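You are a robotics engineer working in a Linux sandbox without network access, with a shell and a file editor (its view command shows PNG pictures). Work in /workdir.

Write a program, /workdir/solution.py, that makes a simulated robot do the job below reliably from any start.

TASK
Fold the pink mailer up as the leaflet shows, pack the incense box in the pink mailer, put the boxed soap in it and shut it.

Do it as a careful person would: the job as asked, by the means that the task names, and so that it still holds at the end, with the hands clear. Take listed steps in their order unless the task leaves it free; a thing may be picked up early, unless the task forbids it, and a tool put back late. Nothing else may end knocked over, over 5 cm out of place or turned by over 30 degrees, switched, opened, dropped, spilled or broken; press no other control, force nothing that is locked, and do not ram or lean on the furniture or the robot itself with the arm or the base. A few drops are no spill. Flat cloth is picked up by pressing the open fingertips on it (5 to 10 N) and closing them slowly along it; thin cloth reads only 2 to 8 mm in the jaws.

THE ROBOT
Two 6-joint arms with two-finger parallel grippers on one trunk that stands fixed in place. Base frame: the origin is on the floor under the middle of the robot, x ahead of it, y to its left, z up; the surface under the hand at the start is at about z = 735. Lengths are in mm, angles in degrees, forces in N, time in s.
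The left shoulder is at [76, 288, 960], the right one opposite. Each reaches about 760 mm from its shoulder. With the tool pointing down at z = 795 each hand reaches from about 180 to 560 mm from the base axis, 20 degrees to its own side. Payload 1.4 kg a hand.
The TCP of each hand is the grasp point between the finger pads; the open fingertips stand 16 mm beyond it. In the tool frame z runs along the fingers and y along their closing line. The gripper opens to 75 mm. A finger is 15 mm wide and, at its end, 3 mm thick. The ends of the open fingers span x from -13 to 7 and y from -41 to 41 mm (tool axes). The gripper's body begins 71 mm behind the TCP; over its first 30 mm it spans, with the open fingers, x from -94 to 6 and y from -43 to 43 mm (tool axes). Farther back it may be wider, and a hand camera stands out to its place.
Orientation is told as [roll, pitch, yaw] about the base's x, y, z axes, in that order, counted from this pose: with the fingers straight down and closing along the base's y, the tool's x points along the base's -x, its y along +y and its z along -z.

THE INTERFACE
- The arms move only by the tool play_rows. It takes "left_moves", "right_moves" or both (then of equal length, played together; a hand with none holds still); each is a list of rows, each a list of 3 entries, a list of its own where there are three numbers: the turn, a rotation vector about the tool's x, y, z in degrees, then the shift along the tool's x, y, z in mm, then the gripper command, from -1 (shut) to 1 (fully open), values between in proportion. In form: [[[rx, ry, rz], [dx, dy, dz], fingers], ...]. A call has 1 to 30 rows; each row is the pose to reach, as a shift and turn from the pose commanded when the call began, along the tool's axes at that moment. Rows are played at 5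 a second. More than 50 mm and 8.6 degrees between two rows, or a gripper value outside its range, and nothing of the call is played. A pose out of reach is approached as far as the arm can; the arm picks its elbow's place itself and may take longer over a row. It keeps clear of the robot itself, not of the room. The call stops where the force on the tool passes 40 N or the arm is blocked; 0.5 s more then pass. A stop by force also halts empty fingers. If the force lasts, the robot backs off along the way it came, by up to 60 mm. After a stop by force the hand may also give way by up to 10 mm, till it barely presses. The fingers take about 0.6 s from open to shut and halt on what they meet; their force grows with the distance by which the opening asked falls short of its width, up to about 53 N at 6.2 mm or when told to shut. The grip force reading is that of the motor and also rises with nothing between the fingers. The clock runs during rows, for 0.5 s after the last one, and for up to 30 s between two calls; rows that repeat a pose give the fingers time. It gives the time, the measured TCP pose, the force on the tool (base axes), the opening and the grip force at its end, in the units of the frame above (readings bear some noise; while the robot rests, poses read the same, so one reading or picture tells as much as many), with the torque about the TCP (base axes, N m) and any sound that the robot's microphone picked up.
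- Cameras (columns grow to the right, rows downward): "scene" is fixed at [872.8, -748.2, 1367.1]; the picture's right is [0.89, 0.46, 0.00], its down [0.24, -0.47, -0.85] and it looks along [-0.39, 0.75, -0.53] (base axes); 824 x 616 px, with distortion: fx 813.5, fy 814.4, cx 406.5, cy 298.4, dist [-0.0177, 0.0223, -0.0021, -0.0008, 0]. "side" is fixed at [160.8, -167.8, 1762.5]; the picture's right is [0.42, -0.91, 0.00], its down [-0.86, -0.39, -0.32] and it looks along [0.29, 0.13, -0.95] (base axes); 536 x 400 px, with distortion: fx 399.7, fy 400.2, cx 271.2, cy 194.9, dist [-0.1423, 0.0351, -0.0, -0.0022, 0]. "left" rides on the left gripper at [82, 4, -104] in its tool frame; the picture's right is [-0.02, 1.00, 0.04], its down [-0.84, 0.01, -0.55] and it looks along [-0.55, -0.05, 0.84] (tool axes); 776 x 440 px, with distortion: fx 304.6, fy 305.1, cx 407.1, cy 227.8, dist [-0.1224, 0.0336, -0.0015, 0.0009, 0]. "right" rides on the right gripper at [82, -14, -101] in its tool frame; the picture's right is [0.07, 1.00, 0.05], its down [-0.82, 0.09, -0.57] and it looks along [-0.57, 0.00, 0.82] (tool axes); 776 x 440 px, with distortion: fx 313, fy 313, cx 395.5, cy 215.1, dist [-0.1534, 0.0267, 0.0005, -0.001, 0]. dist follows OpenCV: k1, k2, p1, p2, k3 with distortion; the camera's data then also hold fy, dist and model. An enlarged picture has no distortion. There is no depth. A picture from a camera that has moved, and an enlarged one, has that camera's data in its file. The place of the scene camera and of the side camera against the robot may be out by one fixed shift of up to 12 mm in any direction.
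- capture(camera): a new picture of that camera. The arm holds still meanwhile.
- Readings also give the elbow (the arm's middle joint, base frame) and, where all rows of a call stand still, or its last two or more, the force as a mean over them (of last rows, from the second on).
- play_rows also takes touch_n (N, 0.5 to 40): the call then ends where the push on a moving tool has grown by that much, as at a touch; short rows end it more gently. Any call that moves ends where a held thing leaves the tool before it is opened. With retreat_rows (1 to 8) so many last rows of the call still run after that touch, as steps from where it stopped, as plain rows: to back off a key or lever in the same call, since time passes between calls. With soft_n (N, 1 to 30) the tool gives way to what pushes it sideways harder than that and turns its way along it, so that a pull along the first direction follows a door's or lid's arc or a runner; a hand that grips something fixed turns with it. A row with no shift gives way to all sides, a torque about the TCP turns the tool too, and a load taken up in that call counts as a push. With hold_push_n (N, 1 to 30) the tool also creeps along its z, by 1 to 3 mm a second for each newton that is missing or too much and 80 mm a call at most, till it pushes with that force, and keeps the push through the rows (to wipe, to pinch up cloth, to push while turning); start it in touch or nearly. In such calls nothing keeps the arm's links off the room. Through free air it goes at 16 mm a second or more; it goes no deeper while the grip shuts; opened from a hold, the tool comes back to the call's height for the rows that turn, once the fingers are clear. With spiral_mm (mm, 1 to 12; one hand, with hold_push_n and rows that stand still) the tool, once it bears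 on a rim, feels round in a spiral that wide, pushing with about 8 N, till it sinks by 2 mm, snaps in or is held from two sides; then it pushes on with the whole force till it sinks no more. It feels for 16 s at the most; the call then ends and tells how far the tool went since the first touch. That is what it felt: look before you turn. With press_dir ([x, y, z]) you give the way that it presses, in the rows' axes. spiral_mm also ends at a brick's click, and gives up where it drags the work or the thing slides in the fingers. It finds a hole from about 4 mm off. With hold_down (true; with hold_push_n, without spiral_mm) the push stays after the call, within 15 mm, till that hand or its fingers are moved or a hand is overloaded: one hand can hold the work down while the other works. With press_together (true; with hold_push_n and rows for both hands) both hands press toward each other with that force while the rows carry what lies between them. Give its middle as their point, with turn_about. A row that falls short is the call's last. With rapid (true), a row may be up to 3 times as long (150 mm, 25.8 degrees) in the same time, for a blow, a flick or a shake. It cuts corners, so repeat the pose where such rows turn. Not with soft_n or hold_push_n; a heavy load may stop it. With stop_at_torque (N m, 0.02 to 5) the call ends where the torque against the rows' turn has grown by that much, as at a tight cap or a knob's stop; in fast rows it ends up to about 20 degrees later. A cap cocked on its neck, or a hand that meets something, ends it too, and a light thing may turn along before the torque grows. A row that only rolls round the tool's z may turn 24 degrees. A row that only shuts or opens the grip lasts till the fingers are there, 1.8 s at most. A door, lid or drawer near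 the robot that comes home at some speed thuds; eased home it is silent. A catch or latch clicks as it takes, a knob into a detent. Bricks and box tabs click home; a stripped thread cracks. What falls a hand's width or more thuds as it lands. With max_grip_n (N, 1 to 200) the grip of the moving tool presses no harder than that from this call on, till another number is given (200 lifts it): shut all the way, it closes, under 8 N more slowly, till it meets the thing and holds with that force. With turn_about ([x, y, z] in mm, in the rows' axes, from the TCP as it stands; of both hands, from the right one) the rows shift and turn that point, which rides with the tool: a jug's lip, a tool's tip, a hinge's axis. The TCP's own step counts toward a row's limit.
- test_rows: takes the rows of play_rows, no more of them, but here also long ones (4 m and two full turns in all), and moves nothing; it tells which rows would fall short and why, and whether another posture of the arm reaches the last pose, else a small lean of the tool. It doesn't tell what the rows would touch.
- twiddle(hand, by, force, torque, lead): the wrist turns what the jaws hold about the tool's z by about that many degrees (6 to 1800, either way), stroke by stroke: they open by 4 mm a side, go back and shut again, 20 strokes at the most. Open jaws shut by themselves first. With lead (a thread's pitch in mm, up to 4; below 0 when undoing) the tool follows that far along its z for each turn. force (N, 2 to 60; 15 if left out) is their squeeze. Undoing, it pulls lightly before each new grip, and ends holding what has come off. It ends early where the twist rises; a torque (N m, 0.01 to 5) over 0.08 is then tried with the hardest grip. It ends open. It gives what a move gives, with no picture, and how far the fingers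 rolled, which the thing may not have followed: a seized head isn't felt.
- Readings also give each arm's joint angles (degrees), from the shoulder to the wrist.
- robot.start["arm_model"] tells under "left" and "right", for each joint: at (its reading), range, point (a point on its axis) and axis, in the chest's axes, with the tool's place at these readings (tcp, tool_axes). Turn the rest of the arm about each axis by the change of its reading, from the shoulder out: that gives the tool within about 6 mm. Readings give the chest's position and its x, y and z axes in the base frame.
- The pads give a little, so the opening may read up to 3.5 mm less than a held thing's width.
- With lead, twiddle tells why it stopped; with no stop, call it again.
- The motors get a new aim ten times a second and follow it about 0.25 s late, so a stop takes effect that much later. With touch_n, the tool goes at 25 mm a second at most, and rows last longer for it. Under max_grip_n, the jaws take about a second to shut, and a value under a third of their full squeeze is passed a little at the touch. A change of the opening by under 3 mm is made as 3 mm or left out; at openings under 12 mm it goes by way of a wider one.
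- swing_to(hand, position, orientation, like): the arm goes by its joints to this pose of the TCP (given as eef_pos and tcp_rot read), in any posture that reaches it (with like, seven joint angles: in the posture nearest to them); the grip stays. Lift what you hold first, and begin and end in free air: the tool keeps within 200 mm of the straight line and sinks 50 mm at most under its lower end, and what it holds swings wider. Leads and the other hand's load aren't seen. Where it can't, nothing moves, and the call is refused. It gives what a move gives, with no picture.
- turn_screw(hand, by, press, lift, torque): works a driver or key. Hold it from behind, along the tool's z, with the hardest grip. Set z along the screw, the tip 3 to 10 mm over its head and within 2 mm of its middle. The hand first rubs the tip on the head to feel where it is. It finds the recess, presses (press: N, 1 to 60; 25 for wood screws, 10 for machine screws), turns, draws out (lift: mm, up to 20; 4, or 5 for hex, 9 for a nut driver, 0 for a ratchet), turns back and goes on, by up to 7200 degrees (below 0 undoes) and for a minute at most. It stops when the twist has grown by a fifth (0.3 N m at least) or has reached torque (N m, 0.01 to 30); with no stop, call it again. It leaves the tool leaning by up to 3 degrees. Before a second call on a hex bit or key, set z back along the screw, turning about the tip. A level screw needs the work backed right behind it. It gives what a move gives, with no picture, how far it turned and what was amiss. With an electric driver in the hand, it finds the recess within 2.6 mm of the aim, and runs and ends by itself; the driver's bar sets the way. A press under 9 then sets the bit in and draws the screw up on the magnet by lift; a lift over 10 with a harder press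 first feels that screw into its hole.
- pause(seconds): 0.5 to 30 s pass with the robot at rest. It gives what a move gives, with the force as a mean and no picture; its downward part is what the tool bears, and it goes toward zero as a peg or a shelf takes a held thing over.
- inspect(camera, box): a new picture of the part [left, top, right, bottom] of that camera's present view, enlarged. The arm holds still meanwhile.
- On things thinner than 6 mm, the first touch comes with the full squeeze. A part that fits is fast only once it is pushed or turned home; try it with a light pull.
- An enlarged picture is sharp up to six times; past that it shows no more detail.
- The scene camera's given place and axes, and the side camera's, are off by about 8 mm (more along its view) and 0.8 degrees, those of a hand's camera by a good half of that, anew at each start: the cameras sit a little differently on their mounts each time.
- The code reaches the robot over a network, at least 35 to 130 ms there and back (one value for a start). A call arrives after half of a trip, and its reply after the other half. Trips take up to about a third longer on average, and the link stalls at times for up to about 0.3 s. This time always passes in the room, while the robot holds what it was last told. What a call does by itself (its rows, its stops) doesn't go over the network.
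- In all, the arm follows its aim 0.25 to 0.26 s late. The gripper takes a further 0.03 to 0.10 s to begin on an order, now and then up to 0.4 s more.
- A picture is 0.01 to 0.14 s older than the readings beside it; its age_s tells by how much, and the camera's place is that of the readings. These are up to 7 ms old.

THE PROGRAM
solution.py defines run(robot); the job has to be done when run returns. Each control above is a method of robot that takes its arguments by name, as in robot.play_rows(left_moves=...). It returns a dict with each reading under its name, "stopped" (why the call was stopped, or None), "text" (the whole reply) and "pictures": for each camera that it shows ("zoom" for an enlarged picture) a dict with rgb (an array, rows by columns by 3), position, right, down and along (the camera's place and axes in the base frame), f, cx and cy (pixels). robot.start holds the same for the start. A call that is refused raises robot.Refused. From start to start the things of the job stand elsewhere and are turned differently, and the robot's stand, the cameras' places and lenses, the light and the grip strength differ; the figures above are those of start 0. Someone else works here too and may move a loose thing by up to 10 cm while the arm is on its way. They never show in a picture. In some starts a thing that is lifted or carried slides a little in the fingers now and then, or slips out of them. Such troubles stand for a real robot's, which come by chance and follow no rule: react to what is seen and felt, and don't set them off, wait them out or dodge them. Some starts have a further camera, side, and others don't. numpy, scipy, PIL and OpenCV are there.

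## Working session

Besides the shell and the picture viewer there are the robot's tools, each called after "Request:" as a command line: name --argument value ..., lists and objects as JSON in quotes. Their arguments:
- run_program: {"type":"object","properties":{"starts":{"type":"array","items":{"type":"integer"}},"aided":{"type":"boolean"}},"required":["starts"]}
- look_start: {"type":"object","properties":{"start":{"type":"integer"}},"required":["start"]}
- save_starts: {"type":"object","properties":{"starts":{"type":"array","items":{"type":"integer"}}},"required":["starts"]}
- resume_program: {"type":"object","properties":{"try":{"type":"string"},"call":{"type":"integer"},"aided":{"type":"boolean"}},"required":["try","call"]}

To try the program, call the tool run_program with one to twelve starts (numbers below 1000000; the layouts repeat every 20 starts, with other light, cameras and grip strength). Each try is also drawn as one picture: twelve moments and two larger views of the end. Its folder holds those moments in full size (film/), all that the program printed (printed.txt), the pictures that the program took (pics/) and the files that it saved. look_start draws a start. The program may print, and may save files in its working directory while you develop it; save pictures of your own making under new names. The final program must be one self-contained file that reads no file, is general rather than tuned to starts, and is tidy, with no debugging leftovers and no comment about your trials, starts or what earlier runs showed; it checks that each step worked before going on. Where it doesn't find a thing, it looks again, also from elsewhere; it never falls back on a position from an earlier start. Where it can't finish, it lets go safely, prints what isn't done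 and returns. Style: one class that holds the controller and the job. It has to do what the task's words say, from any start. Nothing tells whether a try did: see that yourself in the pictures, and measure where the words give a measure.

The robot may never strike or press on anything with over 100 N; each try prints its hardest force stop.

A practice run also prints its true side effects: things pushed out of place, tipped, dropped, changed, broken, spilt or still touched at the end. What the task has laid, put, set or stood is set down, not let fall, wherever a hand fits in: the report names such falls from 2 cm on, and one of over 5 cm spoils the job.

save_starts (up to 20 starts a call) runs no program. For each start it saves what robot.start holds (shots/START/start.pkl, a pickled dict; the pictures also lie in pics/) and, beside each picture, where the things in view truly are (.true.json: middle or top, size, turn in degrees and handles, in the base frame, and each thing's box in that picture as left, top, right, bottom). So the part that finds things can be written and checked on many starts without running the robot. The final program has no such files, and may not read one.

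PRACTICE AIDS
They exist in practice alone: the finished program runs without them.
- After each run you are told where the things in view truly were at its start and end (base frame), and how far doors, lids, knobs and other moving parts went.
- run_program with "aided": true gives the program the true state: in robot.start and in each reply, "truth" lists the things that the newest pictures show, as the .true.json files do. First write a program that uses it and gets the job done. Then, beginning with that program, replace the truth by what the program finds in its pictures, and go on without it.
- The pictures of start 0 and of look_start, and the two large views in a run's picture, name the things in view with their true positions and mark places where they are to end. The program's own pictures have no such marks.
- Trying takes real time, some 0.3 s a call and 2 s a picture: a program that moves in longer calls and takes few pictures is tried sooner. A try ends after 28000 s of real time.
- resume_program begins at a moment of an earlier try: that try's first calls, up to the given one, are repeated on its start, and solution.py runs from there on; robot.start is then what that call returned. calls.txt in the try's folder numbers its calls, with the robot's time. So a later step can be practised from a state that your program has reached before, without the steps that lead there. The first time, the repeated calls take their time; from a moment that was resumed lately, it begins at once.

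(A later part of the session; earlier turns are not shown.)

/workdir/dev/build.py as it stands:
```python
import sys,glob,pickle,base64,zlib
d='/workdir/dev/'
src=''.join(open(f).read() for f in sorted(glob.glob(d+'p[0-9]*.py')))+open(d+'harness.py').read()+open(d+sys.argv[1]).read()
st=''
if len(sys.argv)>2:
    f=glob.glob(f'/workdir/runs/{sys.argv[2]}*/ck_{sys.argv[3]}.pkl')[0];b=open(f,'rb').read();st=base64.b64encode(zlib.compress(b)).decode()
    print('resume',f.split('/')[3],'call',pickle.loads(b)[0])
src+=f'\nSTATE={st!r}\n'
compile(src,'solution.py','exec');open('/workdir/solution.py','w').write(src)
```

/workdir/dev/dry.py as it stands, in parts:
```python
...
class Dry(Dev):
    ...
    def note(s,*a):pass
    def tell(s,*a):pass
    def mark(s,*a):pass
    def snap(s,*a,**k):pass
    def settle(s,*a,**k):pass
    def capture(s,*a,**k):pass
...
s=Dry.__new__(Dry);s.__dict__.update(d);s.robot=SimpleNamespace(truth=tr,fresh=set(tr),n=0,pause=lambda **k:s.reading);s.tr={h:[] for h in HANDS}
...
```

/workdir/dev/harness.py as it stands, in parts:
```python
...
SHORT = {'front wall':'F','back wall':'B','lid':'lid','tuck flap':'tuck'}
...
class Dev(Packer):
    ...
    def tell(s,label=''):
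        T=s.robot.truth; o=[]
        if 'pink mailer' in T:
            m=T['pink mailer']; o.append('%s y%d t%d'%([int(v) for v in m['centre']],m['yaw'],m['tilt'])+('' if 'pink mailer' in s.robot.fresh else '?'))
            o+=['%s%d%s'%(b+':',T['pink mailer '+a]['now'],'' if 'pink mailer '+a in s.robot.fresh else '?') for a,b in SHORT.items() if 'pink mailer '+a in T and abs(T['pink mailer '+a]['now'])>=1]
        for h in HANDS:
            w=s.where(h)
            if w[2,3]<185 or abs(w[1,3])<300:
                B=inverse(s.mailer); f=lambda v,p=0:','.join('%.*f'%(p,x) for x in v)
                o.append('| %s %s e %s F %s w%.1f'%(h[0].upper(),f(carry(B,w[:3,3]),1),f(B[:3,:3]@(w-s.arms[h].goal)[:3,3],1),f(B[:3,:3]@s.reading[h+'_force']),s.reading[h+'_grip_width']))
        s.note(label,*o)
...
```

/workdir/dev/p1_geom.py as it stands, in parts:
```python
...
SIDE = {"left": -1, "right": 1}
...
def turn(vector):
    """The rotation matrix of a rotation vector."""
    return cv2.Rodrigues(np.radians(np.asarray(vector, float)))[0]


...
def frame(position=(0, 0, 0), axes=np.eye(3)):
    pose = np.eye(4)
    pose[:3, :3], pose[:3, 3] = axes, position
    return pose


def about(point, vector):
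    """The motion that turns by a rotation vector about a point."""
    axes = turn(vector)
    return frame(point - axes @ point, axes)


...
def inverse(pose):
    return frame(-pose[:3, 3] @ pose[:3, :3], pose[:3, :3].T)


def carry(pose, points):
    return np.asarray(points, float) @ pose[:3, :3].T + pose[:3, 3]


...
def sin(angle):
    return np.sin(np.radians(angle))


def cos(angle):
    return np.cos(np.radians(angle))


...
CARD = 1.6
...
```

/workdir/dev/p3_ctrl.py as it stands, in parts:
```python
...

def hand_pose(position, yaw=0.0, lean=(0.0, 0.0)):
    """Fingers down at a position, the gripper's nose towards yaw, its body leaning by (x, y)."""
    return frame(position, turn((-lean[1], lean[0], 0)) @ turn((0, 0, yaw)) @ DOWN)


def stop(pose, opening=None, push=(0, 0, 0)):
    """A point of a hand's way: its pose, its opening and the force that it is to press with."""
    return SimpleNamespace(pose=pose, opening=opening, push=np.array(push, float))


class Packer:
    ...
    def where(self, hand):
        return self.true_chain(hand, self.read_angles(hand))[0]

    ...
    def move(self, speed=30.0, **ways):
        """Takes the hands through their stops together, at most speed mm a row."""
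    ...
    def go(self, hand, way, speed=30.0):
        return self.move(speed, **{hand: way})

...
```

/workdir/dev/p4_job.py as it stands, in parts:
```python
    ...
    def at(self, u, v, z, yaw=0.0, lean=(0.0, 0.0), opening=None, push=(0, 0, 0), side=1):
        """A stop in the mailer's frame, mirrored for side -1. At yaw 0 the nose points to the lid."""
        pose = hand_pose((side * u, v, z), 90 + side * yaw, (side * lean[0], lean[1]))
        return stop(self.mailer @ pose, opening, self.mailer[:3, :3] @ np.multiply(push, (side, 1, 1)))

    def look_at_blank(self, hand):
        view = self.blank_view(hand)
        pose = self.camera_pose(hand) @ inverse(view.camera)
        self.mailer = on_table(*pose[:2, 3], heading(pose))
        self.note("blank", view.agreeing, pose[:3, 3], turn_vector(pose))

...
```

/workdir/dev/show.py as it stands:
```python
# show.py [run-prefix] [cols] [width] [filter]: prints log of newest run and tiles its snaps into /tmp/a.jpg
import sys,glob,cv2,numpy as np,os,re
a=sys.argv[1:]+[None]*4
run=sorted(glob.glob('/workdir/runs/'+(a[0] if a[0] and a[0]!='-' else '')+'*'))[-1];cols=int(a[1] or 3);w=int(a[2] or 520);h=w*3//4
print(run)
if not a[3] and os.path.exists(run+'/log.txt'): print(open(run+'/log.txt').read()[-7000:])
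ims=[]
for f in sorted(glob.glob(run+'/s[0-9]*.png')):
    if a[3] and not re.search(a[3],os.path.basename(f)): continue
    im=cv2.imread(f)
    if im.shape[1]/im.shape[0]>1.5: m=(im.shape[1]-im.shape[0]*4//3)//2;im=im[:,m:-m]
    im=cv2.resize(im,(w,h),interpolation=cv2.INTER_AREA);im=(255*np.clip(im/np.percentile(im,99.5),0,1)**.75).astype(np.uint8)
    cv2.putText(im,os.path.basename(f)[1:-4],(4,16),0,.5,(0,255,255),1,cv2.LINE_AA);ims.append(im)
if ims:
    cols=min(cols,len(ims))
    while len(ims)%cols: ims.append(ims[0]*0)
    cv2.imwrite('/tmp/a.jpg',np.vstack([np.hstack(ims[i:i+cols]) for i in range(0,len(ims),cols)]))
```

Request:
resume_program --try "017_start14" --call 179 --aided true

```text
start 14: the program ran to its end; ended at 341 s after 13 calls; force stops 0; side effects: mailer is still touched; picture: runs/018_start14/film.png
truly, at the start (base frame, mm): pink mailer middle [419.0, -46.0, 745.0], turned -113.0 degrees; incense box middle [421.0, 310.0, 753.0], turned -90.0 degrees; pink mailer inside top [422.0, -47.0, 747.0], turned -113.0 degrees; boxed soap middle [439.0, -341.0, 754.0], turned -99.0 degrees; pink mailer left front ear middle [383.0, 96.0, 745.0], turned to -0.0 degrees (shut 90.0, open 0.0); pink mailer front wall middle [336.0, -10.0, 745.0], turned to 0.0 degrees (shut 90.0, open 0.0); pink mailer left outer wall middle [468.0, 69.0, 745.0], turned to -0.0 degrees (shut 90.0, open 0.0); pink mailer left wall top middle [482.0, 101.0, 745.0], turned to 0.0 degrees (shut 90.0, open 0.0); pink mailer left inner wall middle [496.0, 133.0, 745.0], turned to 0.0 degrees (shut 90.0, open 0.0); pink mailer right front ear middle [291.0, -117.0, 745.0], turned to -0.0 degrees (shut 90.0, open 0.0); pink mailer left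 back ear middle [547.0, 26.0, 745.0], turned to 0.0 degrees (shut 90.0, open 0.0); pink mailer back wall middle [502.0, -82.0, 745.0], turned to -0.0 degrees (shut 90.0, open 0.0); pink mailer right outer wall middle [369.0, -160.0, 745.0], turned to -0.0 degrees (shut 90.0, open 0.0); pressing board middle [466.0, 69.0, 638.0], turned -89.0 degrees; pink mailer right wall top middle [355.0, -192.0, 745.0], turned to 0.0 degrees (shut 90.0, open 0.0); pink mailer right back ear middle [454.0, -188.0, 745.0], turned to 0.0 degrees (shut 90.0, open 0.0)
truly, at the end (base frame, mm): pink mailer middle [384.0, -1.0, 745.0], turned -95.0 degrees; incense box middle [421.0, 310.0, 753.0], turned -90.0 degrees; pink mailer inside top [388.0, -2.0, 747.0], turned -95.0 degrees; boxed soap middle [439.0, -341.0, 754.0], turned -99.0 degrees; pink mailer right inner wall middle [376.0, -91.0, 843.0], turned to 1.5 degrees (shut 90.0, open 0.0); pink mailer left outer wall middle [395.0, 123.0, 745.0], turned to 0.0 degrees (shut 90.0, open 0.0); pink mailer right wall top middle [375.0, -102.0, 811.0], turned to 25.5 degrees (shut 90.0, open 0.0); pink mailer right outer wall middle [375.0, -99.0, 776.0], turned to 81.9 degrees (shut 90.0, open 0.0); pink mailer left wall top middle [398.0, 158.0, 745.0], turned to 0.0 degrees (shut 90.0, open 0.0); pink mailer left back ear middle [483.0, 107.0, 745.0], turned to 0.0 degrees (shut 90.0, open 0.0); pink mailer left front ear middle [305.0, 122.0, 745.0], turned to 0.0 degrees (shut 90.0, open 0.0); pink mailer back wall middle [474.0, -9.0, 745.0], turned to -0.0 degrees (shut 90.0, open 0.0); pink mailer left inner wall middle [401.0, 192.0, 745.0], turned to -0.0 degrees (shut 90.0, open 0.0); pink mailer front wall middle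 [294.0, 7.0, 745.0], turned to 0.0 degrees (shut 90.0, open 0.0); pink mailer right back ear middle [462.0, -125.0, 745.0], turned to 0.0 degrees (shut 90.0, open 0.0); pink mailer right front ear middle [284.0, -109.0, 745.0], turned to 0.0 degrees (shut 90.0, open 0.0)
truly, parts that move: pink mailer left front ear turns from 90 (shut) to 0 (open) degrees: -0 at the start, -0 to -0 on the way, 0 at the end; pink mailer front wall turns from 90 (shut) to 0 (open) degrees: 0 at the start, 0 to 0 on the way, 0 at the end; pink mailer left outer wall turns from 90 (shut) to 0 (open) degrees: -0 at the start, -0 to -0 on the way, 0 at the end; pink mailer left wall top turns from 90 (shut) to 0 (open) degrees: 0 at the start, 0 to 0 on the way, 0 at the end; pink mailer left inner wall turns from 90 (shut) to 0 (open) degrees: 0 at the start, 0 to 0 on the way, -0 at the end; pink mailer right front ear turns from 90 (shut) to 0 (open) degrees: -0 at the start, -0 to -0 on the way, 0 at the end; pink mailer left back ear turns from 90 (shut) to 0 (open) degrees: 0 at the start, 0 to 0 on the way, 0 at the end; pink mailer back wall turns from 90 (shut) to 0 (open) degrees: -0 at the start, -0 to -0 on the way, -0 at the end
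```

```bash
cd /workdir && python3 dev/show.py - 2
```

```text
/workdir/runs/018_start14
top150 [137.8, 28.7, 1.8] tip [ 7.7  0.5 51.4] t 275.9
rest [81.9, 25.5, 1.5] tip [128.4  -0.9  94.2] t 278.6
top150 [138.0, 29.0, 1.9] tip [ 8.   0.2 50.7] t 281.4
rest [81.9, 25.5, 1.5] tip [128.5  -1.1  93.9] t 284.2
top150 [138.0, 28.6, 1.7] tip [ 8.2  0.1 51.6] t 292.6
rest [81.9, 25.5, 1.5] tip [127.3  -1.4  93.1] t 295.4
top150 [137.9, 28.9, 1.9] tip [ 8.4  0.2 51.3] t 318.7
rest [81.9, 25.5, 1.5] tip [128.3   0.5  93.8] t 321.5
wait [81.9, 25.5, 1.5] tip [128.1   0.5  93.9] t 325.0
wait [81.9, 25.5, 1.5] tip [128.1   0.5  93.9] t 340.7
real time 136 calls 192
```

```bash
cd /workdir && cat > dev/e.py <<'EOF'
def experiment(s):
    A=s.at
    F=lambda:[s.robot.truth['pink mailer right '+n]['now'] for n in('outer wall','wall top','inner wall')]
    def T(l):
        tip=carry(inverse(s.mailer)@s.where('right'),(0,0,0)); s.note(l,F(),'tip',tip,'F',s.mailer[:3,:3].T@s.reading['right_force'])
    s.capture('scene')
    def P(a,f=0,r=48): return A(93.3+r*cos(a)+3*sin(a),0,r*sin(a)-3*cos(a),0,(np.interp(a,[60,90,140],[55,35,10]),0),0,(-f*sin(a),0,f*cos(a)))
    a0=68
    s.go('right',[P(a0,r=90),P(a0)],20)
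    for f in (2,5,10):
        s.go('right',[P(a) for a in np.linspace(a0,140,6)]+[P(141,f)]*2,12)
        T('top%d'%f)
        s.go('right',[P(a) for a in np.linspace(140,a0,6)],12); T('rest')
    s.snap('rel',('scene','right'),at=(90,0,60),r=100)
    s.mark('rel')
EOF
python3 dev/build.py e.py 017 rel && python3 dev/dry.py 2>&1 | tail -3
```

```text
resume 017_start14 call 179
dry: rows 85 calls 7
```

Request:
resume_program --try "017_start14" --call 179 --aided true

```text
start 14: the program ran to its end; ended at 294 s after 10 calls; force stops 0; side effects: mailer is still touched; picture: runs/019_start14/film.png
truly, at the start (base frame, mm): pink mailer middle [419.0, -46.0, 745.0], turned -113.0 degrees; incense box middle [421.0, 310.0, 753.0], turned -90.0 degrees; pink mailer inside top [422.0, -47.0, 747.0], turned -113.0 degrees; boxed soap middle [439.0, -341.0, 754.0], turned -99.0 degrees; pink mailer left front ear middle [383.0, 96.0, 745.0], turned to -0.0 degrees (shut 90.0, open 0.0); pink mailer front wall middle [336.0, -10.0, 745.0], turned to 0.0 degrees (shut 90.0, open 0.0); pink mailer left outer wall middle [468.0, 69.0, 745.0], turned to -0.0 degrees (shut 90.0, open 0.0); pink mailer left wall top middle [482.0, 101.0, 745.0], turned to 0.0 degrees (shut 90.0, open 0.0); pink mailer left inner wall middle [496.0, 133.0, 745.0], turned to 0.0 degrees (shut 90.0, open 0.0); pink mailer right front ear middle [291.0, -117.0, 745.0], turned to -0.0 degrees (shut 90.0, open 0.0); pink mailer left back ear middle [547.0, 26.0, 745.0], turned to 0.0 degrees (shut 90.0, open 0.0); pink mailer back wall middle [502.0, -82.0, 745.0], turned to -0.0 degrees (shut 90.0, open 0.0); pink mailer right outer wall middle [369.0, -160.0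, 745.0], turned to -0.0 degrees (shut 90.0, open 0.0); pressing board middle [466.0, 69.0, 638.0], turned -89.0 degrees; pink mailer right wall top middle [355.0, -192.0, 745.0], turned to 0.0 degrees (shut 90.0, open 0.0); pink mailer right back ear middle [454.0, -188.0, 745.0], turned to 0.0 degrees (shut 90.0, open 0.0)
truly, at the end (base frame, mm): pink mailer middle [384.0, -1.0, 745.0], turned -95.0 degrees; incense box middle [421.0, 310.0, 753.0], turned -90.0 degrees; pink mailer inside top [388.0, -2.0, 747.0], turned -95.0 degrees; boxed soap middle [439.0, -341.0, 754.0], turned -99.0 degrees; pink mailer right wall top middle [375.0, -101.0, 811.0], turned to 25.3 degrees (shut 90.0, open 0.0); pink mailer right outer wall middle [375.0, -98.0, 777.0], turned to 82.6 degrees (shut 90.0, open 0.0); pink mailer left outer wall middle [395.0, 123.0, 745.0], turned to -0.0 degrees (shut 90.0, open 0.0); pink mailer right inner wall middle [376.0, -90.0, 843.0], turned to 1.5 degrees (shut 90.0, open 0.0); pink mailer left wall top middle [398.0, 158.0, 745.0], turned to 0.0 degrees (shut 90.0, open 0.0); pink mailer left back ear middle [483.0, 107.0, 745.0], turned to 0.0 degrees (shut 90.0, open 0.0); pink mailer left front ear middle [305.0, 123.0, 745.0], turned to 0.0 degrees (shut 90.0, open 0.0); pink mailer right back ear middle [462.0, -125.0, 745.0], turned to 0.0 degrees (shut 90.0, open 0.0); pink mailer right front ear middle [284.0, -109.0, 745.0], turned to 0.0 degrees (shut 90.0, open 0.0); pink mailer back wall middle [474.0, -9.0, 745.0], turned to -0.0 degrees (shut 90.0, open 0.0); pink mailer left inner wall middle [401.0, 192.0, 745.0], turned to -0.0 degrees (shut 90.0, open 0.0); pink mailer front wall middle [294.0, 7.0, 745.0],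 turned to 0.0 degrees (shut 90.0, open 0.0)
truly, parts that move: pink mailer left front ear turns from 90 (shut) to 0 (open) degrees: -0 at the start, -0 to -0 on the way, 0 at the end; pink mailer front wall turns from 90 (shut) to 0 (open) degrees: 0 at the start, 0 to 0 on the way, 0 at the end; pink mailer left outer wall turns from 90 (shut) to 0 (open) degrees: -0 at the start, -0 to -0 on the way, -0 at the end; pink mailer left wall top turns from 90 (shut) to 0 (open) degrees: 0 at the start, 0 to 0 on the way, 0 at the end; pink mailer left inner wall turns from 90 (shut) to 0 (open) degrees: 0 at the start, 0 to 0 on the way, -0 at the end; pink mailer right front ear turns from 90 (shut) to 0 (open) degrees: -0 at the start, -0 to -0 on the way, 0 at the end; pink mailer left back ear turns from 90 (shut) to 0 (open) degrees: 0 at the start, 0 to 0 on the way, 0 at the end; pink mailer back wall turns from 90 (shut) to 0 (open) degrees: -0 at the start, -0 to -0 on the way, -0 at the end
```

```bash
cd /workdir && python3 dev/show.py - 2
```

```text
/workdir/runs/019_start14
top2 [138.6, 25.4, 1.5] tip [59.1 -0.3 31.6] F [ 2.4 -1.4  2.2]
rest [81.9, 25.4, 1.5] tip [115.5  -1.3  42.6] F [-0.5 -0.8  0.6]
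top5 [139.6, 25.4, 1.5] tip [58.  -0.8 31.1] F [3.6 0.2 2.9]
rest [82.0, 25.3, 1.5] tip [115.3  -1.9  42.9] F [ 0.8  1.1 -1. ]
top10 [140.7, 25.3, 1.5] tip [56.7 -1.7 29.6] F [ 5.3 -1.2  6.3]
rest [82.6, 25.3, 1.5] tip [114.6  -2.4  42.5] F [0.2 0.1 1.1]
rel [384, -1, 745] y-95 t0 Ro:82 Rt:25 Ri:1 | L -71.1,0.6,-0.3 e -1.1,0.6,0.7 F -2,-1,10 w0.0 | R 114.6,-2.4,42.5 e 0.5,-2.4,-0.9 F 0,0,1 w0.0
== mark rel call 189 t 294.1
real time 56 calls 189
```

```bash
cd /workdir
cat >> dev/p1_geom.py <<'EOF'

def panel_table():
    """For each panel: its parent, a point and the axis of its crease, and its outline when flat."""
    def both(half):
        return half + [(-u, v) for u, v in half[::-1]]

    panels = {"floor": (None, (0, 0), (0, 0), both([(93.3, -59), (93.3, 59)])),
              "front": ("floor", (0, -59), (-1, 0), both([(90, -121.7), (90, -59)])),
              "back": ("floor", (0, 59), (1, 0), both([(90, 59), (90, 122)])),
              "lid": ("back", (0, 122), (1, 0), both([(82.3, 122), (82.3, 236.8)])),
              "tuck": ("lid", (0, 236.8), (1, 0), both([(77.6, 236.8), (77.6, 271), (75, 281), (67, 290), (56, 292.7)]))}
    ear = [(90, 61.5), (145.3, 61.5), (145.3, 104.3), (120, 118), (90, 120)]
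    wing = [(82.3, 124), (90, 125.6), (100, 130), (113, 140.7), (126, 156), (136.1, 173), (136.1, 211), (82.3, 230)]
    for hand, s in SIDE.items():
        for name, parent, outline in [
                ("front ear", "front", [(u, -v) for u, v in ear[::-1]]), ("back ear", "back", ear), ("wing", "lid", wing),
                ("outer", "floor", [(93.3, -60.7), (156.2, -60.7), (156.2, 60.7), (93.3, 60.7)]),
                ("top", hand + " outer", [(156.2, -57), (163, -57), (163, 57), (156.2, 57)]),
                ("inner", hand + " top", [(163, -56.6), (224.5, -53.5), (224.5, 53.5), (163, 56.6)])]:
            panels[f"{hand} {name}"] = (parent, (s * outline[0][0], 0), (0, -s), [(s * u, v) for u, v in outline[::s]])
    return {name: SimpleNamespace(parent=parent, point=np.array([*point, CARD / 2]), axis=np.array([*axis, 0.0]),
                                  outline=np.c_[outline, np.full(len(outline), CARD / 2)])
            for name, (parent, point, axis, outline) in panels.items()}


PANELS = panel_table()


def panel_pose(name, folds):
    """The motion that takes a panel from the flat blank to its place at these fold angles."""
    panel = PANELS[name]
    own = about(panel.point, panel.axis * folds.get(name, 0))
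    return own if panel.parent is None else panel_pose(panel.parent, folds) @ own


EOF
python3 - <<'EOF'
import re
p='/workdir/dev/p4_job.py';s=open(p).read()
a=s.index('    def at(');b=s.index('    def look_at_blank')
s=s[:a]+'''    def at(self, hand, place, yaw=0.0, lean=(0, 0), opening=0.0, push=(0, 0, 0), finger=0, twist=0.0):
        """A stop in the mailer's frame, given for the right hand and mirrored for the left.

        At yaw 0 the gripper's nose points to the lid. With finger, place is that of one finger's end.
        """
        s = SIDE[hand]
        pose = hand_pose(np.multiply(place, (s, 1, 1)), 90 + s * yaw, (s * lean[0], lean[1]))
        pose = pose @ frame((0, -s * finger * opening / 2, 0), turn((0, twist, 0)))
        return stop(self.mailer @ pose, opening, self.mailer[:3, :3] @ np.multiply(push, (s, 1, 1)))

    def lag(self, hand):
        """How far the hand stands from its goal, in the mailer's axes as at() takes them."""
        return (self.where(hand) - self.arms[hand].goal)[:3, 3] @ self.mailer[:3, :3] * (SIDE[hand], 1, 1)

    def rise(self, hand, height=110.0):
        """Lets go of any push and lifts the hand straight up to a height."""
        goal = self.arms[hand].goal
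        self.go(hand, [stop(goal), stop(frame((0, 0, max(0, height - goal[2, 3]))) @ goal)], 25)

    def hold(self, hand, u, v, force=16.0, yaw=0.0, lean=(25, 0), opening=0.0):
        """Presses the mailer down on the table."""
        def spot(z, push=0.0):
            return self.at(hand, (u, v, z), yaw, lean, opening, (0, 0, -push))

        self.rise(hand)
        self.go(hand, [spot(110), spot(10)])
        self.go(hand, [spot(0), spot(-1, force)], 6)

    def pry(self, hand, edge, outward, height, force):
        """Gets a finger under the edge of a panel that lies flat.

        The pad lifts the edge by friction. Let go, the edge stays a little off the table, so the
        second lift has it on the pad's face, up which it climbs while the finger is rocked.
        """
        outward = np.array([*outward, 0.0])
        yaw, finger = (0, -1) if outward[0] else (90, 1)

        def tip(out, z, push=0.0, down=0.0, lean=6.0, twist=0.0):
            return self.at(hand, np.r_[edge, z] + out * outward, yaw, lean * outward[:2], PRYING_GAP,
                           -push * outward - (0, 0, down), finger, twist)

        self.rise(hand)
        self.go(hand, tip(8, 110))
        lifts = 0
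        for _ in range(6):
            self.go(hand, [tip(8, height), tip(7, 5)])
            self.settle(hand, within=1.5)
            self.go(hand, [tip(6, 0), tip(6, -1.5, 0, 2), tip(0, -1.5, 1, 2), tip(-1.5, -1.5, force, 2)], 4)
            self.tell("edge")
            self.go(hand, [tip(-2, 0, force), tip(-2.5, height, force)], 4)
            self.tell("lifted")
            lifts = lifts + 1 if self.lag(hand) @ outward > -6 else 0
            if lifts == 2:
                self.go(hand, [tip(-4, height, force, lean=25, twist=twist) for twist in (0, 12, -12, 12, -12, 0)], 6)
                self.tell("rocked")
                return True
            self.go(hand, tip(3, height), 8)
        return False

    def raise_front(self):
        self.hold("left", 42, 8, 18)
        self.pry("right", (60, -121.7), (0, -1), 7, 5)

        def tip(angle, push=0.0):
            depth, lean = np.interp(angle, (10, 40), (6, 12)), np.interp(angle, (70, 140), (25, 5))
            edge = carry(panel_pose("front", {"front": angle}), (60, -121.7, 0))
            way = np.array([0, cos(max(angle, 90 - lean)), -sin(max(angle, 90 - lean))])
            return self.at("right", edge + depth * way, 90, (angle / 10, -lean), PRYING_GAP, (0, push, 0), 1)

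        for a, f in ((20, 4), (30, 4), (45, 3), (60, 3), (80, 2), (100, 2), (120, 1), (142, 1)):
            self.go("right", tip(a, f), 6)
            self.tell("a%d" % a)
        self.robot.pause(seconds=4)
        self.go("right", [tip(a) for a in (120, 100, 80, 65)], 12)
        self.rise("right")

'''+s[b:]
open(p,'w').write(s)
p='/workdir/dev/p3_ctrl.py';s=open(p).read()
s=s.replace("def hand_pose(","PRYING_GAP = 45.0\n\n\ndef hand_pose(",1)
open(p,'w').write(s)
p='/workdir/dev/harness.py';s=open(p).read()
s=s.replace("o.append('%s y%d t%d'%([int(v) for v in m['centre']],m['yaw'],m['tilt'])+('' if 'pink mailer' in s.robot.fresh else '?'))","x='%s y%d t%d'%([int(v) for v in m['centre']],m['yaw'],m['tilt'])+('' if 'pink mailer' in s.robot.fresh else '?')\n            if x!=s.robot.last.get('m'): o.append(x); s.robot.last['m']=x")
s=s.replace("s.n=n;","s.n=n; s.last={};")
s=s.replace("""            o+=['%s%d%s'%(b+':',T['pink mailer '+a]['now'],'' if 'pink mailer '+a in s.robot.fresh else '?') for a,b in SHORT.items() if 'pink mailer '+a in T and abs(T['pink mailer '+a]['now'])>=1]""",
"""            for a,b in SHORT.items():
                n='pink mailer '+a
                if n in T and abs(T[n]['now']-(0 if label.endswith('!') else s.robot.last.get(b,0)))>=1:
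                    o.append('%s:%.0f%s'%(b,T[n]['now'],'' if n in s.robot.fresh else '?')); s.robot.last[b]=T[n]['now']""")
s=s.replace("if w[2,3]<185 or abs(w[1,3])<300:","if (w[2,3]<185 or abs(w[1,3])<300) and np.abs(w[:3,3]-s.robot.last.get(h,0)).max()>1:\n                s.robot.last[h]=w[:3,3]")
open(p,'w').write(s)
EOF
cat > dev/e.py <<'EOF'
def experiment(s):
    s.capture('scene')
    s.raise_front()
    s.snap('front!'); s.mark('front')
EOF
python3 dev/build.py e.py 008 sq && python3 dev/dry.py 2>&1 | tail -12
```

```text
resume 008_start14 call 89
dry: rows 124 calls 23
```

Request:
resume_program --try "008_start14" --call 89 --aided true

```text
start 14: the program ran to its end; ended at 158 s after 31 calls; force stops 0; side effects: mailer is still touched; picture: runs/020_start14/film.png
truly, at the start (base frame, mm): pink mailer middle [419.0, -46.0, 745.0], turned -113.0 degrees; incense box middle [421.0, 310.0, 753.0], turned -90.0 degrees; pink mailer inside top [422.0, -47.0, 747.0], turned -113.0 degrees; boxed soap middle [439.0, -341.0, 754.0], turned -99.0 degrees; pink mailer left front ear middle [383.0, 96.0, 745.0], turned to -0.0 degrees (shut 90.0, open 0.0); pink mailer front wall middle [336.0, -10.0, 745.0], turned to 0.0 degrees (shut 90.0, open 0.0); pink mailer left outer wall middle [468.0, 69.0, 745.0], turned to -0.0 degrees (shut 90.0, open 0.0); pink mailer left wall top middle [482.0, 101.0, 745.0], turned to 0.0 degrees (shut 90.0, open 0.0); pink mailer left inner wall middle [496.0, 133.0, 745.0], turned to 0.0 degrees (shut 90.0, open 0.0); pink mailer right front ear middle [291.0, -117.0, 745.0], turned to -0.0 degrees (shut 90.0, open 0.0); pink mailer left back ear middle [547.0, 26.0, 745.0], turned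 to 0.0 degrees (shut 90.0, open 0.0); pink mailer back wall middle [502.0, -82.0, 745.0], turned to -0.0 degrees (shut 90.0, open 0.0); pink mailer right outer wall middle [369.0, -160.0, 745.0], turned to -0.0 degrees (shut 90.0, open 0.0); pressing board middle [466.0, 69.0, 638.0], turned -89.0 degrees; pink mailer right wall top middle [355.0, -192.0, 745.0], turned to 0.0 degrees (shut 90.0, open 0.0); pink mailer right back ear middle [454.0, -188.0, 745.0], turned to 0.0 degrees (shut 90.0, open 0.0)
truly, at the end (base frame, mm): pink mailer middle [386.0, -1.0, 745.0], turned -94.0 degrees; incense box middle [421.0, 310.0, 753.0], turned -90.0 degrees; pink mailer inside top [390.0, -1.0, 747.0], turned -94.0 degrees; boxed soap middle [439.0, -341.0, 754.0], turned -99.0 degrees; pink mailer left outer wall middle [395.0, 124.0, 745.0], turned to 0.0 degrees (shut 90.0, open 0.0); pink mailer back wall middle [477.0, -7.0, 745.0], turned to 0.0 degrees (shut 90.0, open 0.0); pink mailer left back ear middle [483.0, 109.0, 745.0], turned to 0.0 degrees (shut 90.0, open 0.0); pink mailer front wall middle [296.0, 5.0, 745.0], turned to 0.6 degrees (shut 90.0, open 0.0); pink mailer left wall top middle [397.0, 158.0, 745.0], turned to 0.0 degrees (shut 90.0, open 0.0); pink mailer left front ear middle [305.0, 121.0, 745.0], turned to 0.0 degrees (shut 90.0, open 0.0); pink mailer right front ear middle [290.0, -111.0, 745.0], turned to 0.0 degrees (shut 90.0, open 0.0); pink mailer left inner wall middle [399.0, 193.0, 745.0], turned to 0.0 degrees (shut 90.0, open 0.0); pink mailer right outer wall middle [378.0, -126.0, 745.0], turned to -0.0 degrees (shut 90.0, open 0.0); pink mailer right wall top middle [376.0, -161.0, 745.0], turned to 0.0 degrees (shut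 90.0, open 0.0); pink mailer lid middle [565.0, -13.0, 745.0], turned to -0.0 degrees (shut 90.0, open 0.0); pink mailer left lid wing middle [573.0, 92.0, 745.0], turned to 0.0 degrees (shut 90.0, open 0.0)
truly, parts that move: pink mailer left front ear turns from 90 (shut) to 0 (open) degrees: -0 at the start, -0 to -0 on the way, 0 at the end; pink mailer front wall turns from 90 (shut) to 0 (open) degrees: 0 at the start, 0 to 4.9 on the way, 0.6 at the end; pink mailer left outer wall turns from 90 (shut) to 0 (open) degrees: -0 at the start, -0 to -0 on the way, 0 at the end; pink mailer left wall top turns from 90 (shut) to 0 (open) degrees: 0 at the start, 0 to 0 on the way, 0 at the end; pink mailer left inner wall turns from 90 (shut) to 0 (open) degrees: 0 at the start, 0 to 0 on the way, 0 at the end; pink mailer right front ear turns from 90 (shut) to 0 (open) degrees: -0 at the start, -0 to -0 on the way, 0 at the end; pink mailer left back ear turns from 90 (shut) to 0 (open) degrees: 0 at the start, 0 to 0 on the way, 0 at the end; pink mailer back wall turns from 90 (shut) to 0 (open) degrees: -0 at the start, -0 to -0 on the way, 0 at the end
```

```bash
cd /workdir && python3 dev/show.py - 2
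```

```text
/workdir/runs/020_start14
edge [384, -1, 745] y-95 t0 | L -43.5,6.4,-2.0 e -1.5,-1.6,-1.0 F 1,-1,18 w0.0 | R 60.4,-97.7,0.8 e 0.4,0.1,-0.0 F -0,-4,0 w45.4
lifted F:5 | R 60.9,-96.8,6.6 e 0.9,-0.0,-2.7 F 0,-4,-2 w45.4
edge F:1 | R 61.2,-97.0,0.7 e 1.2,0.8,-0.1 F 3,-6,0 w45.4
lifted [386, -1, 745] y-94 t0 F:4 | L -44.1,7.5,-2.0 e -2.1,-0.5,-1.0 F -1,-0,20 w0.0 | R 62.1,-94.2,6.7 e 2.1,2.6,-2.6 F 0,-3,-1 w45.4
rocked F:1 | R 53.8,-75.7,26.4 e -6.2,21.6,9.9 F 3,0,1 w44.9
a20 | R 56.4,-76.4,32.7 e -3.8,18.0,9.0 F -2,1,-1 w44.9
a30 | R 57.2,-71.3,40.4 e -3.0,17.8,8.5 F -1,1,0 w44.9
a45 | R 58.8,-64.3,49.8 e -1.6,14.1,6.6 F 0,-1,0 w44.9
a60 | R 55.8,-49.8,62.2 e -4.7,15.8,8.9 F -1,-1,-0 w44.9
a80 | R 57.1,-35.4,63.8 e -3.5,12.3,4.7 F 1,-1,-1 w44.9
a100 | R 57.8,-15.3,63.2 e -2.8,14.1,6.0 F -0,-0,-0 w44.9
a120 | R 59.7,-2.2,51.9 e -0.7,10.0,2.7 F -0,-1,0 w44.9
a142 | R 59.3,13.7,37.4 e -1.0,10.8,2.8 F 1,-2,0 w44.9
front! | R 60.7,-59.5,110.7 e 0.2,1.3,0.7 F -0,-0,-1 w44.9
== mark front call 120 t 157.6
real time 89 calls 120
```

```bash
cd /workdir && python3 - <<'EOF'
p='/workdir/dev/p4_job.py';s=open(p).read()
s=s.replace("finger=0, twist=0.0):\n        \"\"\"A stop","finger=0, rock=(0, 0)):\n        \"\"\"A stop")
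s=s.replace("turn((0, twist, 0)))","turn((0, rock[0], -s * finger * rock[1])))")
s=s.replace("lean=6.0, twist=0.0):","lean=6.0, rock=(0, 0)):").replace("finger, twist)","finger, rock)")
a=s.index("        lifts = 0\n");b=s.index("    def raise_front")
s=s[:a]+'''        for _ in range(4):
            self.go(hand, [tip(8, height), tip(7, 5)])
            self.settle(hand, within=1.5)
            self.go(hand, [tip(6, 0), tip(6, -1.5, 0, 2), tip(0, -1.5, 1, 2), tip(-1.5, -1.5, force, 2)], 4)
            self.tell("edge")
            self.go(hand, [tip(-2, 0, force), tip(-2.5, height, force, -1)], 4)
            self.tell("lifted")
            for k in range(4):
                q = (-1) ** k
                self.go(hand, [tip(-3, height - 1, force, -1, 6 + 4 * k, (-q * 12 * (k > 0), q * 7)),
                               tip(-3, height - 1, force, -1, 6 + 4 * k, (q * 12, q * 7))], 7)
                self.tell("rocked")
            if self.lag(hand) @ outward > -8:
                return True
            self.go(hand, tip(3, height), 8)
        return False

'''+s[b:]
s=s.replace('self.hold("left", 42, 8, 18)','self.hold("left", 35, 8, 24)').replace("(60, -121.7), (0, -1), 7, 5)","(50, -121.7), (0, -1), 6, 4)").replace("(60, -121.7, 0)","(50, -121.7, 0)")
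open(p,'w').write(s)
EOF
python3 dev/build.py e.py 008 sq && python3 dev/dry.py 2>&1 | tail -12
```

```text
resume 008_start14 call 89
pry self.go(hand, [tip(-3, height - 1, force, -1, 6 + 4 * k, (-q :: clear 3 cam/wrist row 3/4 goal
pry self.go(hand, [tip(-3, height - 1, force, -1, 6 + 4 * k, (-q :: clear 4 cam/wrist row 0/7 goal
pry self.go(hand, [tip(-3, height - 1, force, -1, 6 + 4 * k, (-q :: clear 13 cam/body row 6/7 goal
pry self.go(hand, [tip(-3, height - 1, force, -1, 6 + 4 * k, (-q :: clear 11 cam/body row 1/7 goal
dry: rows 113 calls 22
```

Request:
resume_program --try "008_start14" --call 89 --aided true

```text
start 14: the program ran to its end; ended at 196 s after 56 calls; force stops 0; side effects: mailer is still touched; picture: runs/021_start14/film.png
truly, at the start (base frame, mm): pink mailer middle [419.0, -46.0, 745.0], turned -113.0 degrees; incense box middle [421.0, 310.0, 753.0], turned -90.0 degrees; pink mailer inside top [422.0, -47.0, 747.0], turned -113.0 degrees; boxed soap middle [439.0, -341.0, 754.0], turned -99.0 degrees; pink mailer left front ear middle [383.0, 96.0, 745.0], turned to -0.0 degrees (shut 90.0, open 0.0); pink mailer front wall middle [336.0, -10.0, 745.0], turned to 0.0 degrees (shut 90.0, open 0.0); pink mailer left outer wall middle [468.0, 69.0, 745.0], turned to -0.0 degrees (shut 90.0, open 0.0); pink mailer left wall top middle [482.0, 101.0, 745.0], turned to 0.0 degrees (shut 90.0, open 0.0); pink mailer left inner wall middle [496.0, 133.0, 745.0], turned to 0.0 degrees (shut 90.0, open 0.0); pink mailer right front ear middle [291.0, -117.0, 745.0], turned to -0.0 degrees (shut 90.0, open 0.0); pink mailer left back ear middle [547.0, 26.0, 745.0], turned to 0.0 degrees (shut 90.0, open 0.0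); pink mailer back wall middle [502.0, -82.0, 745.0], turned to -0.0 degrees (shut 90.0, open 0.0); pink mailer right outer wall middle [369.0, -160.0, 745.0], turned to -0.0 degrees (shut 90.0, open 0.0); pressing board middle [466.0, 69.0, 638.0], turned -89.0 degrees; pink mailer right wall top middle [355.0, -192.0, 745.0], turned to 0.0 degrees (shut 90.0, open 0.0); pink mailer right back ear middle [454.0, -188.0, 745.0], turned to 0.0 degrees (shut 90.0, open 0.0)
truly, at the end (base frame, mm): pink mailer middle [384.0, -1.0, 745.0], turned -95.0 degrees; incense box middle [421.0, 310.0, 753.0], turned -90.0 degrees; pink mailer inside top [388.0, -2.0, 747.0], turned -95.0 degrees; boxed soap middle [439.0, -341.0, 754.0], turned -99.0 degrees; pink mailer left outer wall middle [395.0, 123.0, 745.0], turned to 0.0 degrees (shut 90.0, open 0.0); pink mailer back wall middle [474.0, -9.0, 745.0], turned to 0.0 degrees (shut 90.0, open 0.0); pink mailer front wall middle [294.0, 7.0, 745.0], turned to 0.2 degrees (shut 90.0, open 0.0); pink mailer left back ear middle [483.0, 106.0, 745.0], turned to 0.0 degrees (shut 90.0, open 0.0); pink mailer left wall top middle [398.0, 158.0, 745.0], turned to 0.0 degrees (shut 90.0, open 0.0); pink mailer left front ear middle [305.0, 122.0, 745.0], turned to 0.0 degrees (shut 90.0, open 0.0); pink mailer right front ear middle [285.0, -109.0, 745.0], turned to 0.0 degrees (shut 90.0, open 0.0); pink mailer left inner wall middle [401.0, 192.0, 745.0], turned to -0.0 degrees (shut 90.0, open 0.0); pink mailer right outer wall middle [373.0, -126.0, 745.0], turned to 0.0 degrees (shut 90.0, open 0.0); pink mailer lid middle [563.0, -17.0, 745.0], turned to -0.0 degrees (shut 90.0, open 0.0); pink mailer right back ear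 middle [462.0, -125.0, 745.0], turned to 0.0 degrees (shut 90.0, open 0.0); pink mailer right wall top middle [370.0, -161.0, 745.0], turned to 0.0 degrees (shut 90.0, open 0.0)
truly, parts that move: pink mailer left front ear turns from 90 (shut) to 0 (open) degrees: -0 at the start, -0 to -0 on the way, 0 at the end; pink mailer front wall turns from 90 (shut) to 0 (open) degrees: 0 at the start, 0 to 6.5 on the way, 0.2 at the end; pink mailer left outer wall turns from 90 (shut) to 0 (open) degrees: -0 at the start, -0 to -0 on the way, 0 at the end; pink mailer left wall top turns from 90 (shut) to 0 (open) degrees: 0 at the start, 0 to 0 on the way, 0 at the end; pink mailer left inner wall turns from 90 (shut) to 0 (open) degrees: 0 at the start, 0 to 0 on the way, -0 at the end; pink mailer right front ear turns from 90 (shut) to 0 (open) degrees: -0 at the start, -0 to -0 on the way, 0 at the end; pink mailer left back ear turns from 90 (shut) to 0 (open) degrees: 0 at the start, 0 to 0 on the way, 0 at the end; pink mailer back wall turns from 90 (shut) to 0 (open) degrees: -0 at the start, -0 to -0 on the way, 0 at the end
```

```bash
cd /workdir && python3 dev/show.py - 2
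```

```text
/workdir/runs/021_start14
edge [384, -1, 745] y-95 t0 | L -37.1,5.6,-4.0 e -2.1,-2.4,-3.0 F -1,-0,24 w0.0 | R 51.7,-98.3,0.6 e 1.7,-0.5,-0.2 F 1,-5,-0 w45.4
lifted F:5 | R 51.6,-97.9,7.5 e 1.6,-1.0,-0.9 F -1,-4,-2 w45.4
rocked F:0 | R 42.8,-75.5,14.4 e -7.2,20.8,7.1 F 0,0,-1 w44.9
rocked | R 38.6,-71.6,20.1 e -11.4,24.9,11.2 F -3,1,-1 w44.9
rocked | R 44.3,-77.5,18.9 e -5.7,19.4,8.4 F 1,0,0 w44.9
rocked | R 41.1,-74.2,24.8 e -8.9,23.1,12.8 F -2,0,-1 w44.9
edge | R 50.2,-98.6,0.6 e 0.2,-0.8,-0.3 F 1,-5,2 w45.4
lifted F:5 | R 50.3,-98.0,6.6 e 0.3,-1.2,-1.7 F 1,-4,-2 w45.4
rocked F:0 | R 43.4,-82.0,14.5 e -6.6,14.4,7.1 F 2,-1,1 w44.9
rocked | R 40.5,-71.8,18.8 e -9.5,24.8,9.9 F 1,-1,1 w44.9
rocked | R 44.5,-77.8,17.4 e -5.5,19.0,7.0 F 2,-1,1 w44.9
rocked | R 41.7,-75.7,23.4 e -8.3,21.6,11.5 F -2,0,-2 w44.9
edge | R 52.1,-98.5,0.7 e 2.1,-0.7,-0.1 F 1,-5,-1 w45.4
lifted F:6 | R 52.1,-97.8,8.2 e 2.1,-0.9,-0.2 F -0,-3,-2 w45.4
rocked F:0 | R 45.4,-76.4,15.3 e -4.6,20.0,8.0 F 3,-0,0 w44.9
rocked | R 41.7,-72.5,18.7 e -8.3,24.0,9.8 F -1,1,-1 w44.9
rocked | R 46.3,-77.7,19.5 e -3.7,19.2,9.0 F 2,-0,0 w44.9
rocked | R 43.9,-76.0,24.3 e -6.1,21.3,12.3 F -2,0,-0 w44.9
edge | R 48.4,-98.0,0.9 e -1.6,-0.2,0.0 F 1,-5,0 w45.4
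lifted F:6 | R 48.3,-97.8,8.3 e -1.7,-1.0,-0.0 F -0,-3,-2 w45.4
rocked F:0 | R 43.2,-76.2,15.3 e -6.8,20.1,7.9 F 3,0,0 w44.9
rocked | R 38.7,-70.8,20.7 e -11.3,25.7,11.8 F -3,1,-2 w44.9
rocked | R 43.0,-78.1,20.1 e -7.0,18.8,9.7 F 2,-0,-0 w44.9
rocked | R 39.9,-75.4,24.1 e -10.1,21.9,12.2 F -1,-0,1 w44.9
a20 | R 45.7,-78.4,32.7 e -4.5,16.0,9.0 F -1,0,0 w44.9
a30 | R 45.7,-72.8,39.8 e -4.6,16.3,7.9 F -1,-0,-0 w44.9
a45 | R 46.4,-66.5,49.6 e -4.0,11.9,6.4 F -0,1,-0 w44.9
a60 | R 44.6,-51.4,62.1 e -5.9,14.2,8.7 F 1,-1,-1 w44.9
a80 | R 46.7,-37.3,66.0 e -3.9,10.4,7.0 F -0,-1,-0 w44.9
a100 | R 44.5,-18.0,64.7 e -6.0,11.4,7.5 F -1,1,0 w44.9
a120 | R 46.2,-5.0,53.7 e -4.2,7.3,4.5 F 1,-2,-0 w44.9
a142 | R 46.6,10.7,39.0 e -3.6,7.8,4.4 F 1,-2,-0 w44.9
front! | R 49.0,-61.2,112.0 e -1.6,-0.4,2.0 F 2,-1,0 w44.9
== mark front call 145 t 196.4
real time 158 calls 145
```

```bash
cd /workdir && cat > dev/e.py <<'EOF'
def experiment(s):
    s.capture('scene')
    s.hold('left',10,15,20,50,(25,5))
    H=lambda f:s.at('left',(10,15,-2.5),50,(25,5),0,(0,-f,-20))
    def T(out,z,push=(0,0,0),lean=5): return s.at('right',(28,-121.7-out,z),90,(0,-lean),20,push,1)
    def P(a,N):
        Ft=min(a,20)*.14
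        return T(61*cos(a)-62.7,62*sin(a)-1,(0,N*cos(a)+Ft*sin(a),Ft*cos(a)-N*sin(a)),5-a*.4)
    s.rise('right'); s.go('right',T(8,110)); s.mark('hold')
    for N in (5,7,9):
        s.go('right',[T(8,40),T(7,5)]); s.settle('right',within=1.5); s.tell('N%d!'%N)
        s.go('right',[T(6,0),T(6,-1.5,(0,0,-2)),T(0,-1.5,(0,1,-2))],4)
        s.move(4,right=T(-1.5,-1.5,(0,N,-2)),left=H(N*.8)); s.tell('edge')
        for a in (2,8,14,20,26,32):
            s.go('right',P(a,N),3); s.tell('a%d'%a)
            if s.lag('right')[1]>8: break
        else:
            s.robot.pause(seconds=2)
            s.move(4,right=P(32,0),left=H(0)); s.go('right',T(8,40)); s.tell('set!'); s.mark('set'); break
        s.move(10,right=T(8,40),left=H(0))
EOF
python3 dev/build.py e.py 008 sq && python3 dev/dry.py 2>&1 | tail -12
```

```text
resume 008_start14 call 89
experiment s.rise('right'); s.go('right',T(8,110)); s.mark('hold') :: clear 3 wrist/wrist row 6/13 goal
experiment s.go('right',[T(8,40),T(7,5)]); s.settle('right',within=1.5) :: clear 7 fore/wrist row 0/5 cmd
experiment s.move(4,right=T(-1.5,-1.5,(0,N,-2)),left=H(N*.8)); s.tell(' :: clear 19 fore/wrist row 1/2 cmd
experiment s.go('right',P(a,N),3); s.tell('a%d'%a) :: clear 9 fore/wrist row 0/1 cmd
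experiment s.go('right',P(a,N),3); s.tell('a%d'%a) :: clear 1 fore/wrist row 1/3 cmd
experiment s.go('right',P(a,N),3); s.tell('a%d'%a) :: clear 1 fore/wrist row 1/3 cmd
experiment s.go('right',P(a,N),3); s.tell('a%d'%a) :: clear 1 fore/wrist row 1/3 cmd
experiment s.go('right',P(a,N),3); s.tell('a%d'%a) :: clear 1 fore/wrist row 2/3 cmd
experiment s.go('right',P(a,N),3); s.tell('a%d'%a) :: clear 1 fore/wrist row 1/3 cmd
experiment s.move(4,right=P(32,0),left=H(0)); s.go('right',T(8,40)); s. :: clear 1 fore/wrist row 0/2 cmd
experiment s.move(4,right=P(32,0),left=H(0)); s.go('right',T(8,40)); s. :: clear 2 fore/wrist row 0/2 cmd
dry: rows 70 calls 16
```

Request:
resume_program --try "008_start14" --call 89 --aided true

```text
start 14: the program ran to its end; ended at 126 s after 14 calls; force stops 0; side effects: mailer is still touched; picture: runs/022_start14/film.png
truly, at the start (base frame, mm): pink mailer middle [419.0, -46.0, 745.0], turned -113.0 degrees; incense box middle [421.0, 310.0, 753.0], turned -90.0 degrees; pink mailer inside top [422.0, -47.0, 747.0], turned -113.0 degrees; boxed soap middle [439.0, -341.0, 754.0], turned -99.0 degrees; pink mailer left front ear middle [383.0, 96.0, 745.0], turned to -0.0 degrees (shut 90.0, open 0.0); pink mailer front wall middle [336.0, -10.0, 745.0], turned to 0.0 degrees (shut 90.0, open 0.0); pink mailer left outer wall middle [468.0, 69.0, 745.0], turned to -0.0 degrees (shut 90.0, open 0.0); pink mailer left wall top middle [482.0, 101.0, 745.0], turned to 0.0 degrees (shut 90.0, open 0.0); pink mailer left inner wall middle [496.0, 133.0, 745.0], turned to 0.0 degrees (shut 90.0, open 0.0); pink mailer right front ear middle [291.0, -117.0, 745.0], turned to -0.0 degrees (shut 90.0, open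 0.0); pink mailer left back ear middle [547.0, 26.0, 745.0], turned to 0.0 degrees (shut 90.0, open 0.0); pink mailer back wall middle [502.0, -82.0, 745.0], turned to -0.0 degrees (shut 90.0, open 0.0); pink mailer right outer wall middle [369.0, -160.0, 745.0], turned to -0.0 degrees (shut 90.0, open 0.0); pressing board middle [466.0, 69.0, 638.0], turned -89.0 degrees; pink mailer right wall top middle [355.0, -192.0, 745.0], turned to 0.0 degrees (shut 90.0, open 0.0); pink mailer right back ear middle [454.0, -188.0, 745.0], turned to 0.0 degrees (shut 90.0, open 0.0)
truly, at the end (base frame, mm): pink mailer middle [384.0, -1.0, 745.0], turned -95.0 degrees; incense box middle [421.0, 310.0, 753.0], turned -90.0 degrees; pink mailer inside top [388.0, -2.0, 747.0], turned -95.0 degrees; boxed soap middle [439.0, -341.0, 754.0], turned -99.0 degrees; pink mailer back wall middle [474.0, -9.0, 745.0], turned to 0.0 degrees (shut 90.0, open 0.0); pink mailer front wall middle [294.0, 7.0, 745.0], turned to 0.0 degrees (shut 90.0, open 0.0); pink mailer left outer wall middle [395.0, 123.0, 745.0], turned to -0.0 degrees (shut 90.0, open 0.0); pink mailer left back ear middle [483.0, 106.0, 745.0], turned to 0.0 degrees (shut 90.0, open 0.0); pink mailer right outer wall middle [372.0, -126.0, 745.0], turned to -0.0 degrees (shut 90.0, open 0.0); pink mailer right front ear middle [284.0, -109.0, 745.0], turned to 0.0 degrees (shut 90.0, open 0.0); pink mailer left wall top middle [398.0, 158.0, 745.0], turned to 0.0 degrees (shut 90.0, open 0.0); pink mailer left front ear middle [305.0, 122.0, 745.0], turned to 0.0 degrees (shut 90.0, open 0.0); pink mailer right back ear middle [462.0, -125.0, 745.0], turned to 0.0 degrees (shut 90.0, open 0.0); pink mailer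 lid middle [562.0, -17.0, 745.0], turned to -0.0 degrees (shut 90.0, open 0.0); pink mailer right wall top middle [369.0, -161.0, 745.0], turned to 0.0 degrees (shut 90.0, open 0.0); pink mailer left inner wall middle [401.0, 192.0, 745.0], turned to 0.0 degrees (shut 90.0, open 0.0)
truly, parts that move: pink mailer left front ear turns from 90 (shut) to 0 (open) degrees: -0 at the start, -0 to -0 on the way, 0 at the end; pink mailer front wall turns from 90 (shut) to 0 (open) degrees: 0 at the start, 0 to 0 on the way, 0 at the end; pink mailer left outer wall turns from 90 (shut) to 0 (open) degrees: -0 at the start, -0 to -0 on the way, -0 at the end; pink mailer left wall top turns from 90 (shut) to 0 (open) degrees: 0 at the start, 0 to 0 on the way, 0 at the end; pink mailer left inner wall turns from 90 (shut) to 0 (open) degrees: 0 at the start, 0 to 0 on the way, 0 at the end; pink mailer right front ear turns from 90 (shut) to 0 (open) degrees: -0 at the start, -0 to -0 on the way, 0 at the end; pink mailer left back ear turns from 90 (shut) to 0 (open) degrees: 0 at the start, 0 to 0 on the way, 0 at the end; pink mailer back wall turns from 90 (shut) to 0 (open) degrees: -0 at the start, -0 to -0 on the way, 0 at the end
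EXC ution.py", line 719, in call
    r=f(**kw); s.n+=1; s.eat(r)
           ~~~~~~~~~~~~^^
Refused: it found no way there; nothing moved
```

```bash
cd /workdir && python3 dev/show.py - 2
```

```text
/workdir/runs/022_start14
  ! 95 play_rows {'right hand out of reach, approached as far as the arm can': 'row 9 (row 9: the arm would meet the other arm; short by 7.0 mm and 4.0 degrees)', 'the right forearm leant on something, up to 7 N': ''}
== mark hold call 96 t 121.1
  ! 97 play_rows {'right hand out of reach, approached as far as the arm can': 'row 1 (row 1: the arm would meet the other arm; short by 19.0 mm and 7.0 degrees)'}
N5! [384, -1, 745] y-95 t0 | L -11.3,13.1,-1.2 e -1.3,-1.9,-0.2 F 0,1,21 w0.0 | R 52.8,-76.9,112.6 e 0.0,0.0,0.0 F 0,-1,-0 w19.9
  ! 99 play_rows {'right hand out of reach, approached as far as the arm can': 'row 1 (row 1: the arm would meet the other arm; short by 6.0 mm and 2.0 degrees)'}
  ! 101 play_rows {'right hand out of reach, approached as far as the arm can': 'row 1 (row 1: the arm would meet the other arm; short by 6.0 mm and 2.0 degrees)'}
Traceback (most recent call last):
  File "solution.py", line 768, in run
    try: experiment(s)
         ~~~~~~~~~~^^^
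  File "solution.py", line 783, in experiment
    s.move(4,right=T(-1.5,-1.5,(0,N,-2)),left=H(N*.8)); s.tell('edge')
    ~~~~~~^^^^^^^^^^^^^^^^^^^^^^^^^^^^^^^^^^^^^^^^^^^^
  File "solution.py", line 451, in move
    return self.play(commands)
           ~~~~~~~~~^^^^^^^^^^
  File "solution.py", line 476, in play
    self.anchor(hand)
    ~~~~~~~~~~~^^^^^^
  File "solution.py", line 506, in anchor
    self.reading = self.robot.swing_to(hand=hand, position=command[:3, 3].tolist(), orientation=angles.tolist())
                   ~~~~~~~~~~~~~~~~~~~^^^^^^^^^^^^^^^^^^^^^^^^^^^^^^^^^^^^^^^^^^^^^^^^^^^^^^^^^^^^^^^^^^^^^^^^^^
  File "solution.py", line 719, in call
    r=f(**kw); s.n+=1; s.eat(r)
Refused: it found no way there; nothing moved

real time 25 calls 102
```

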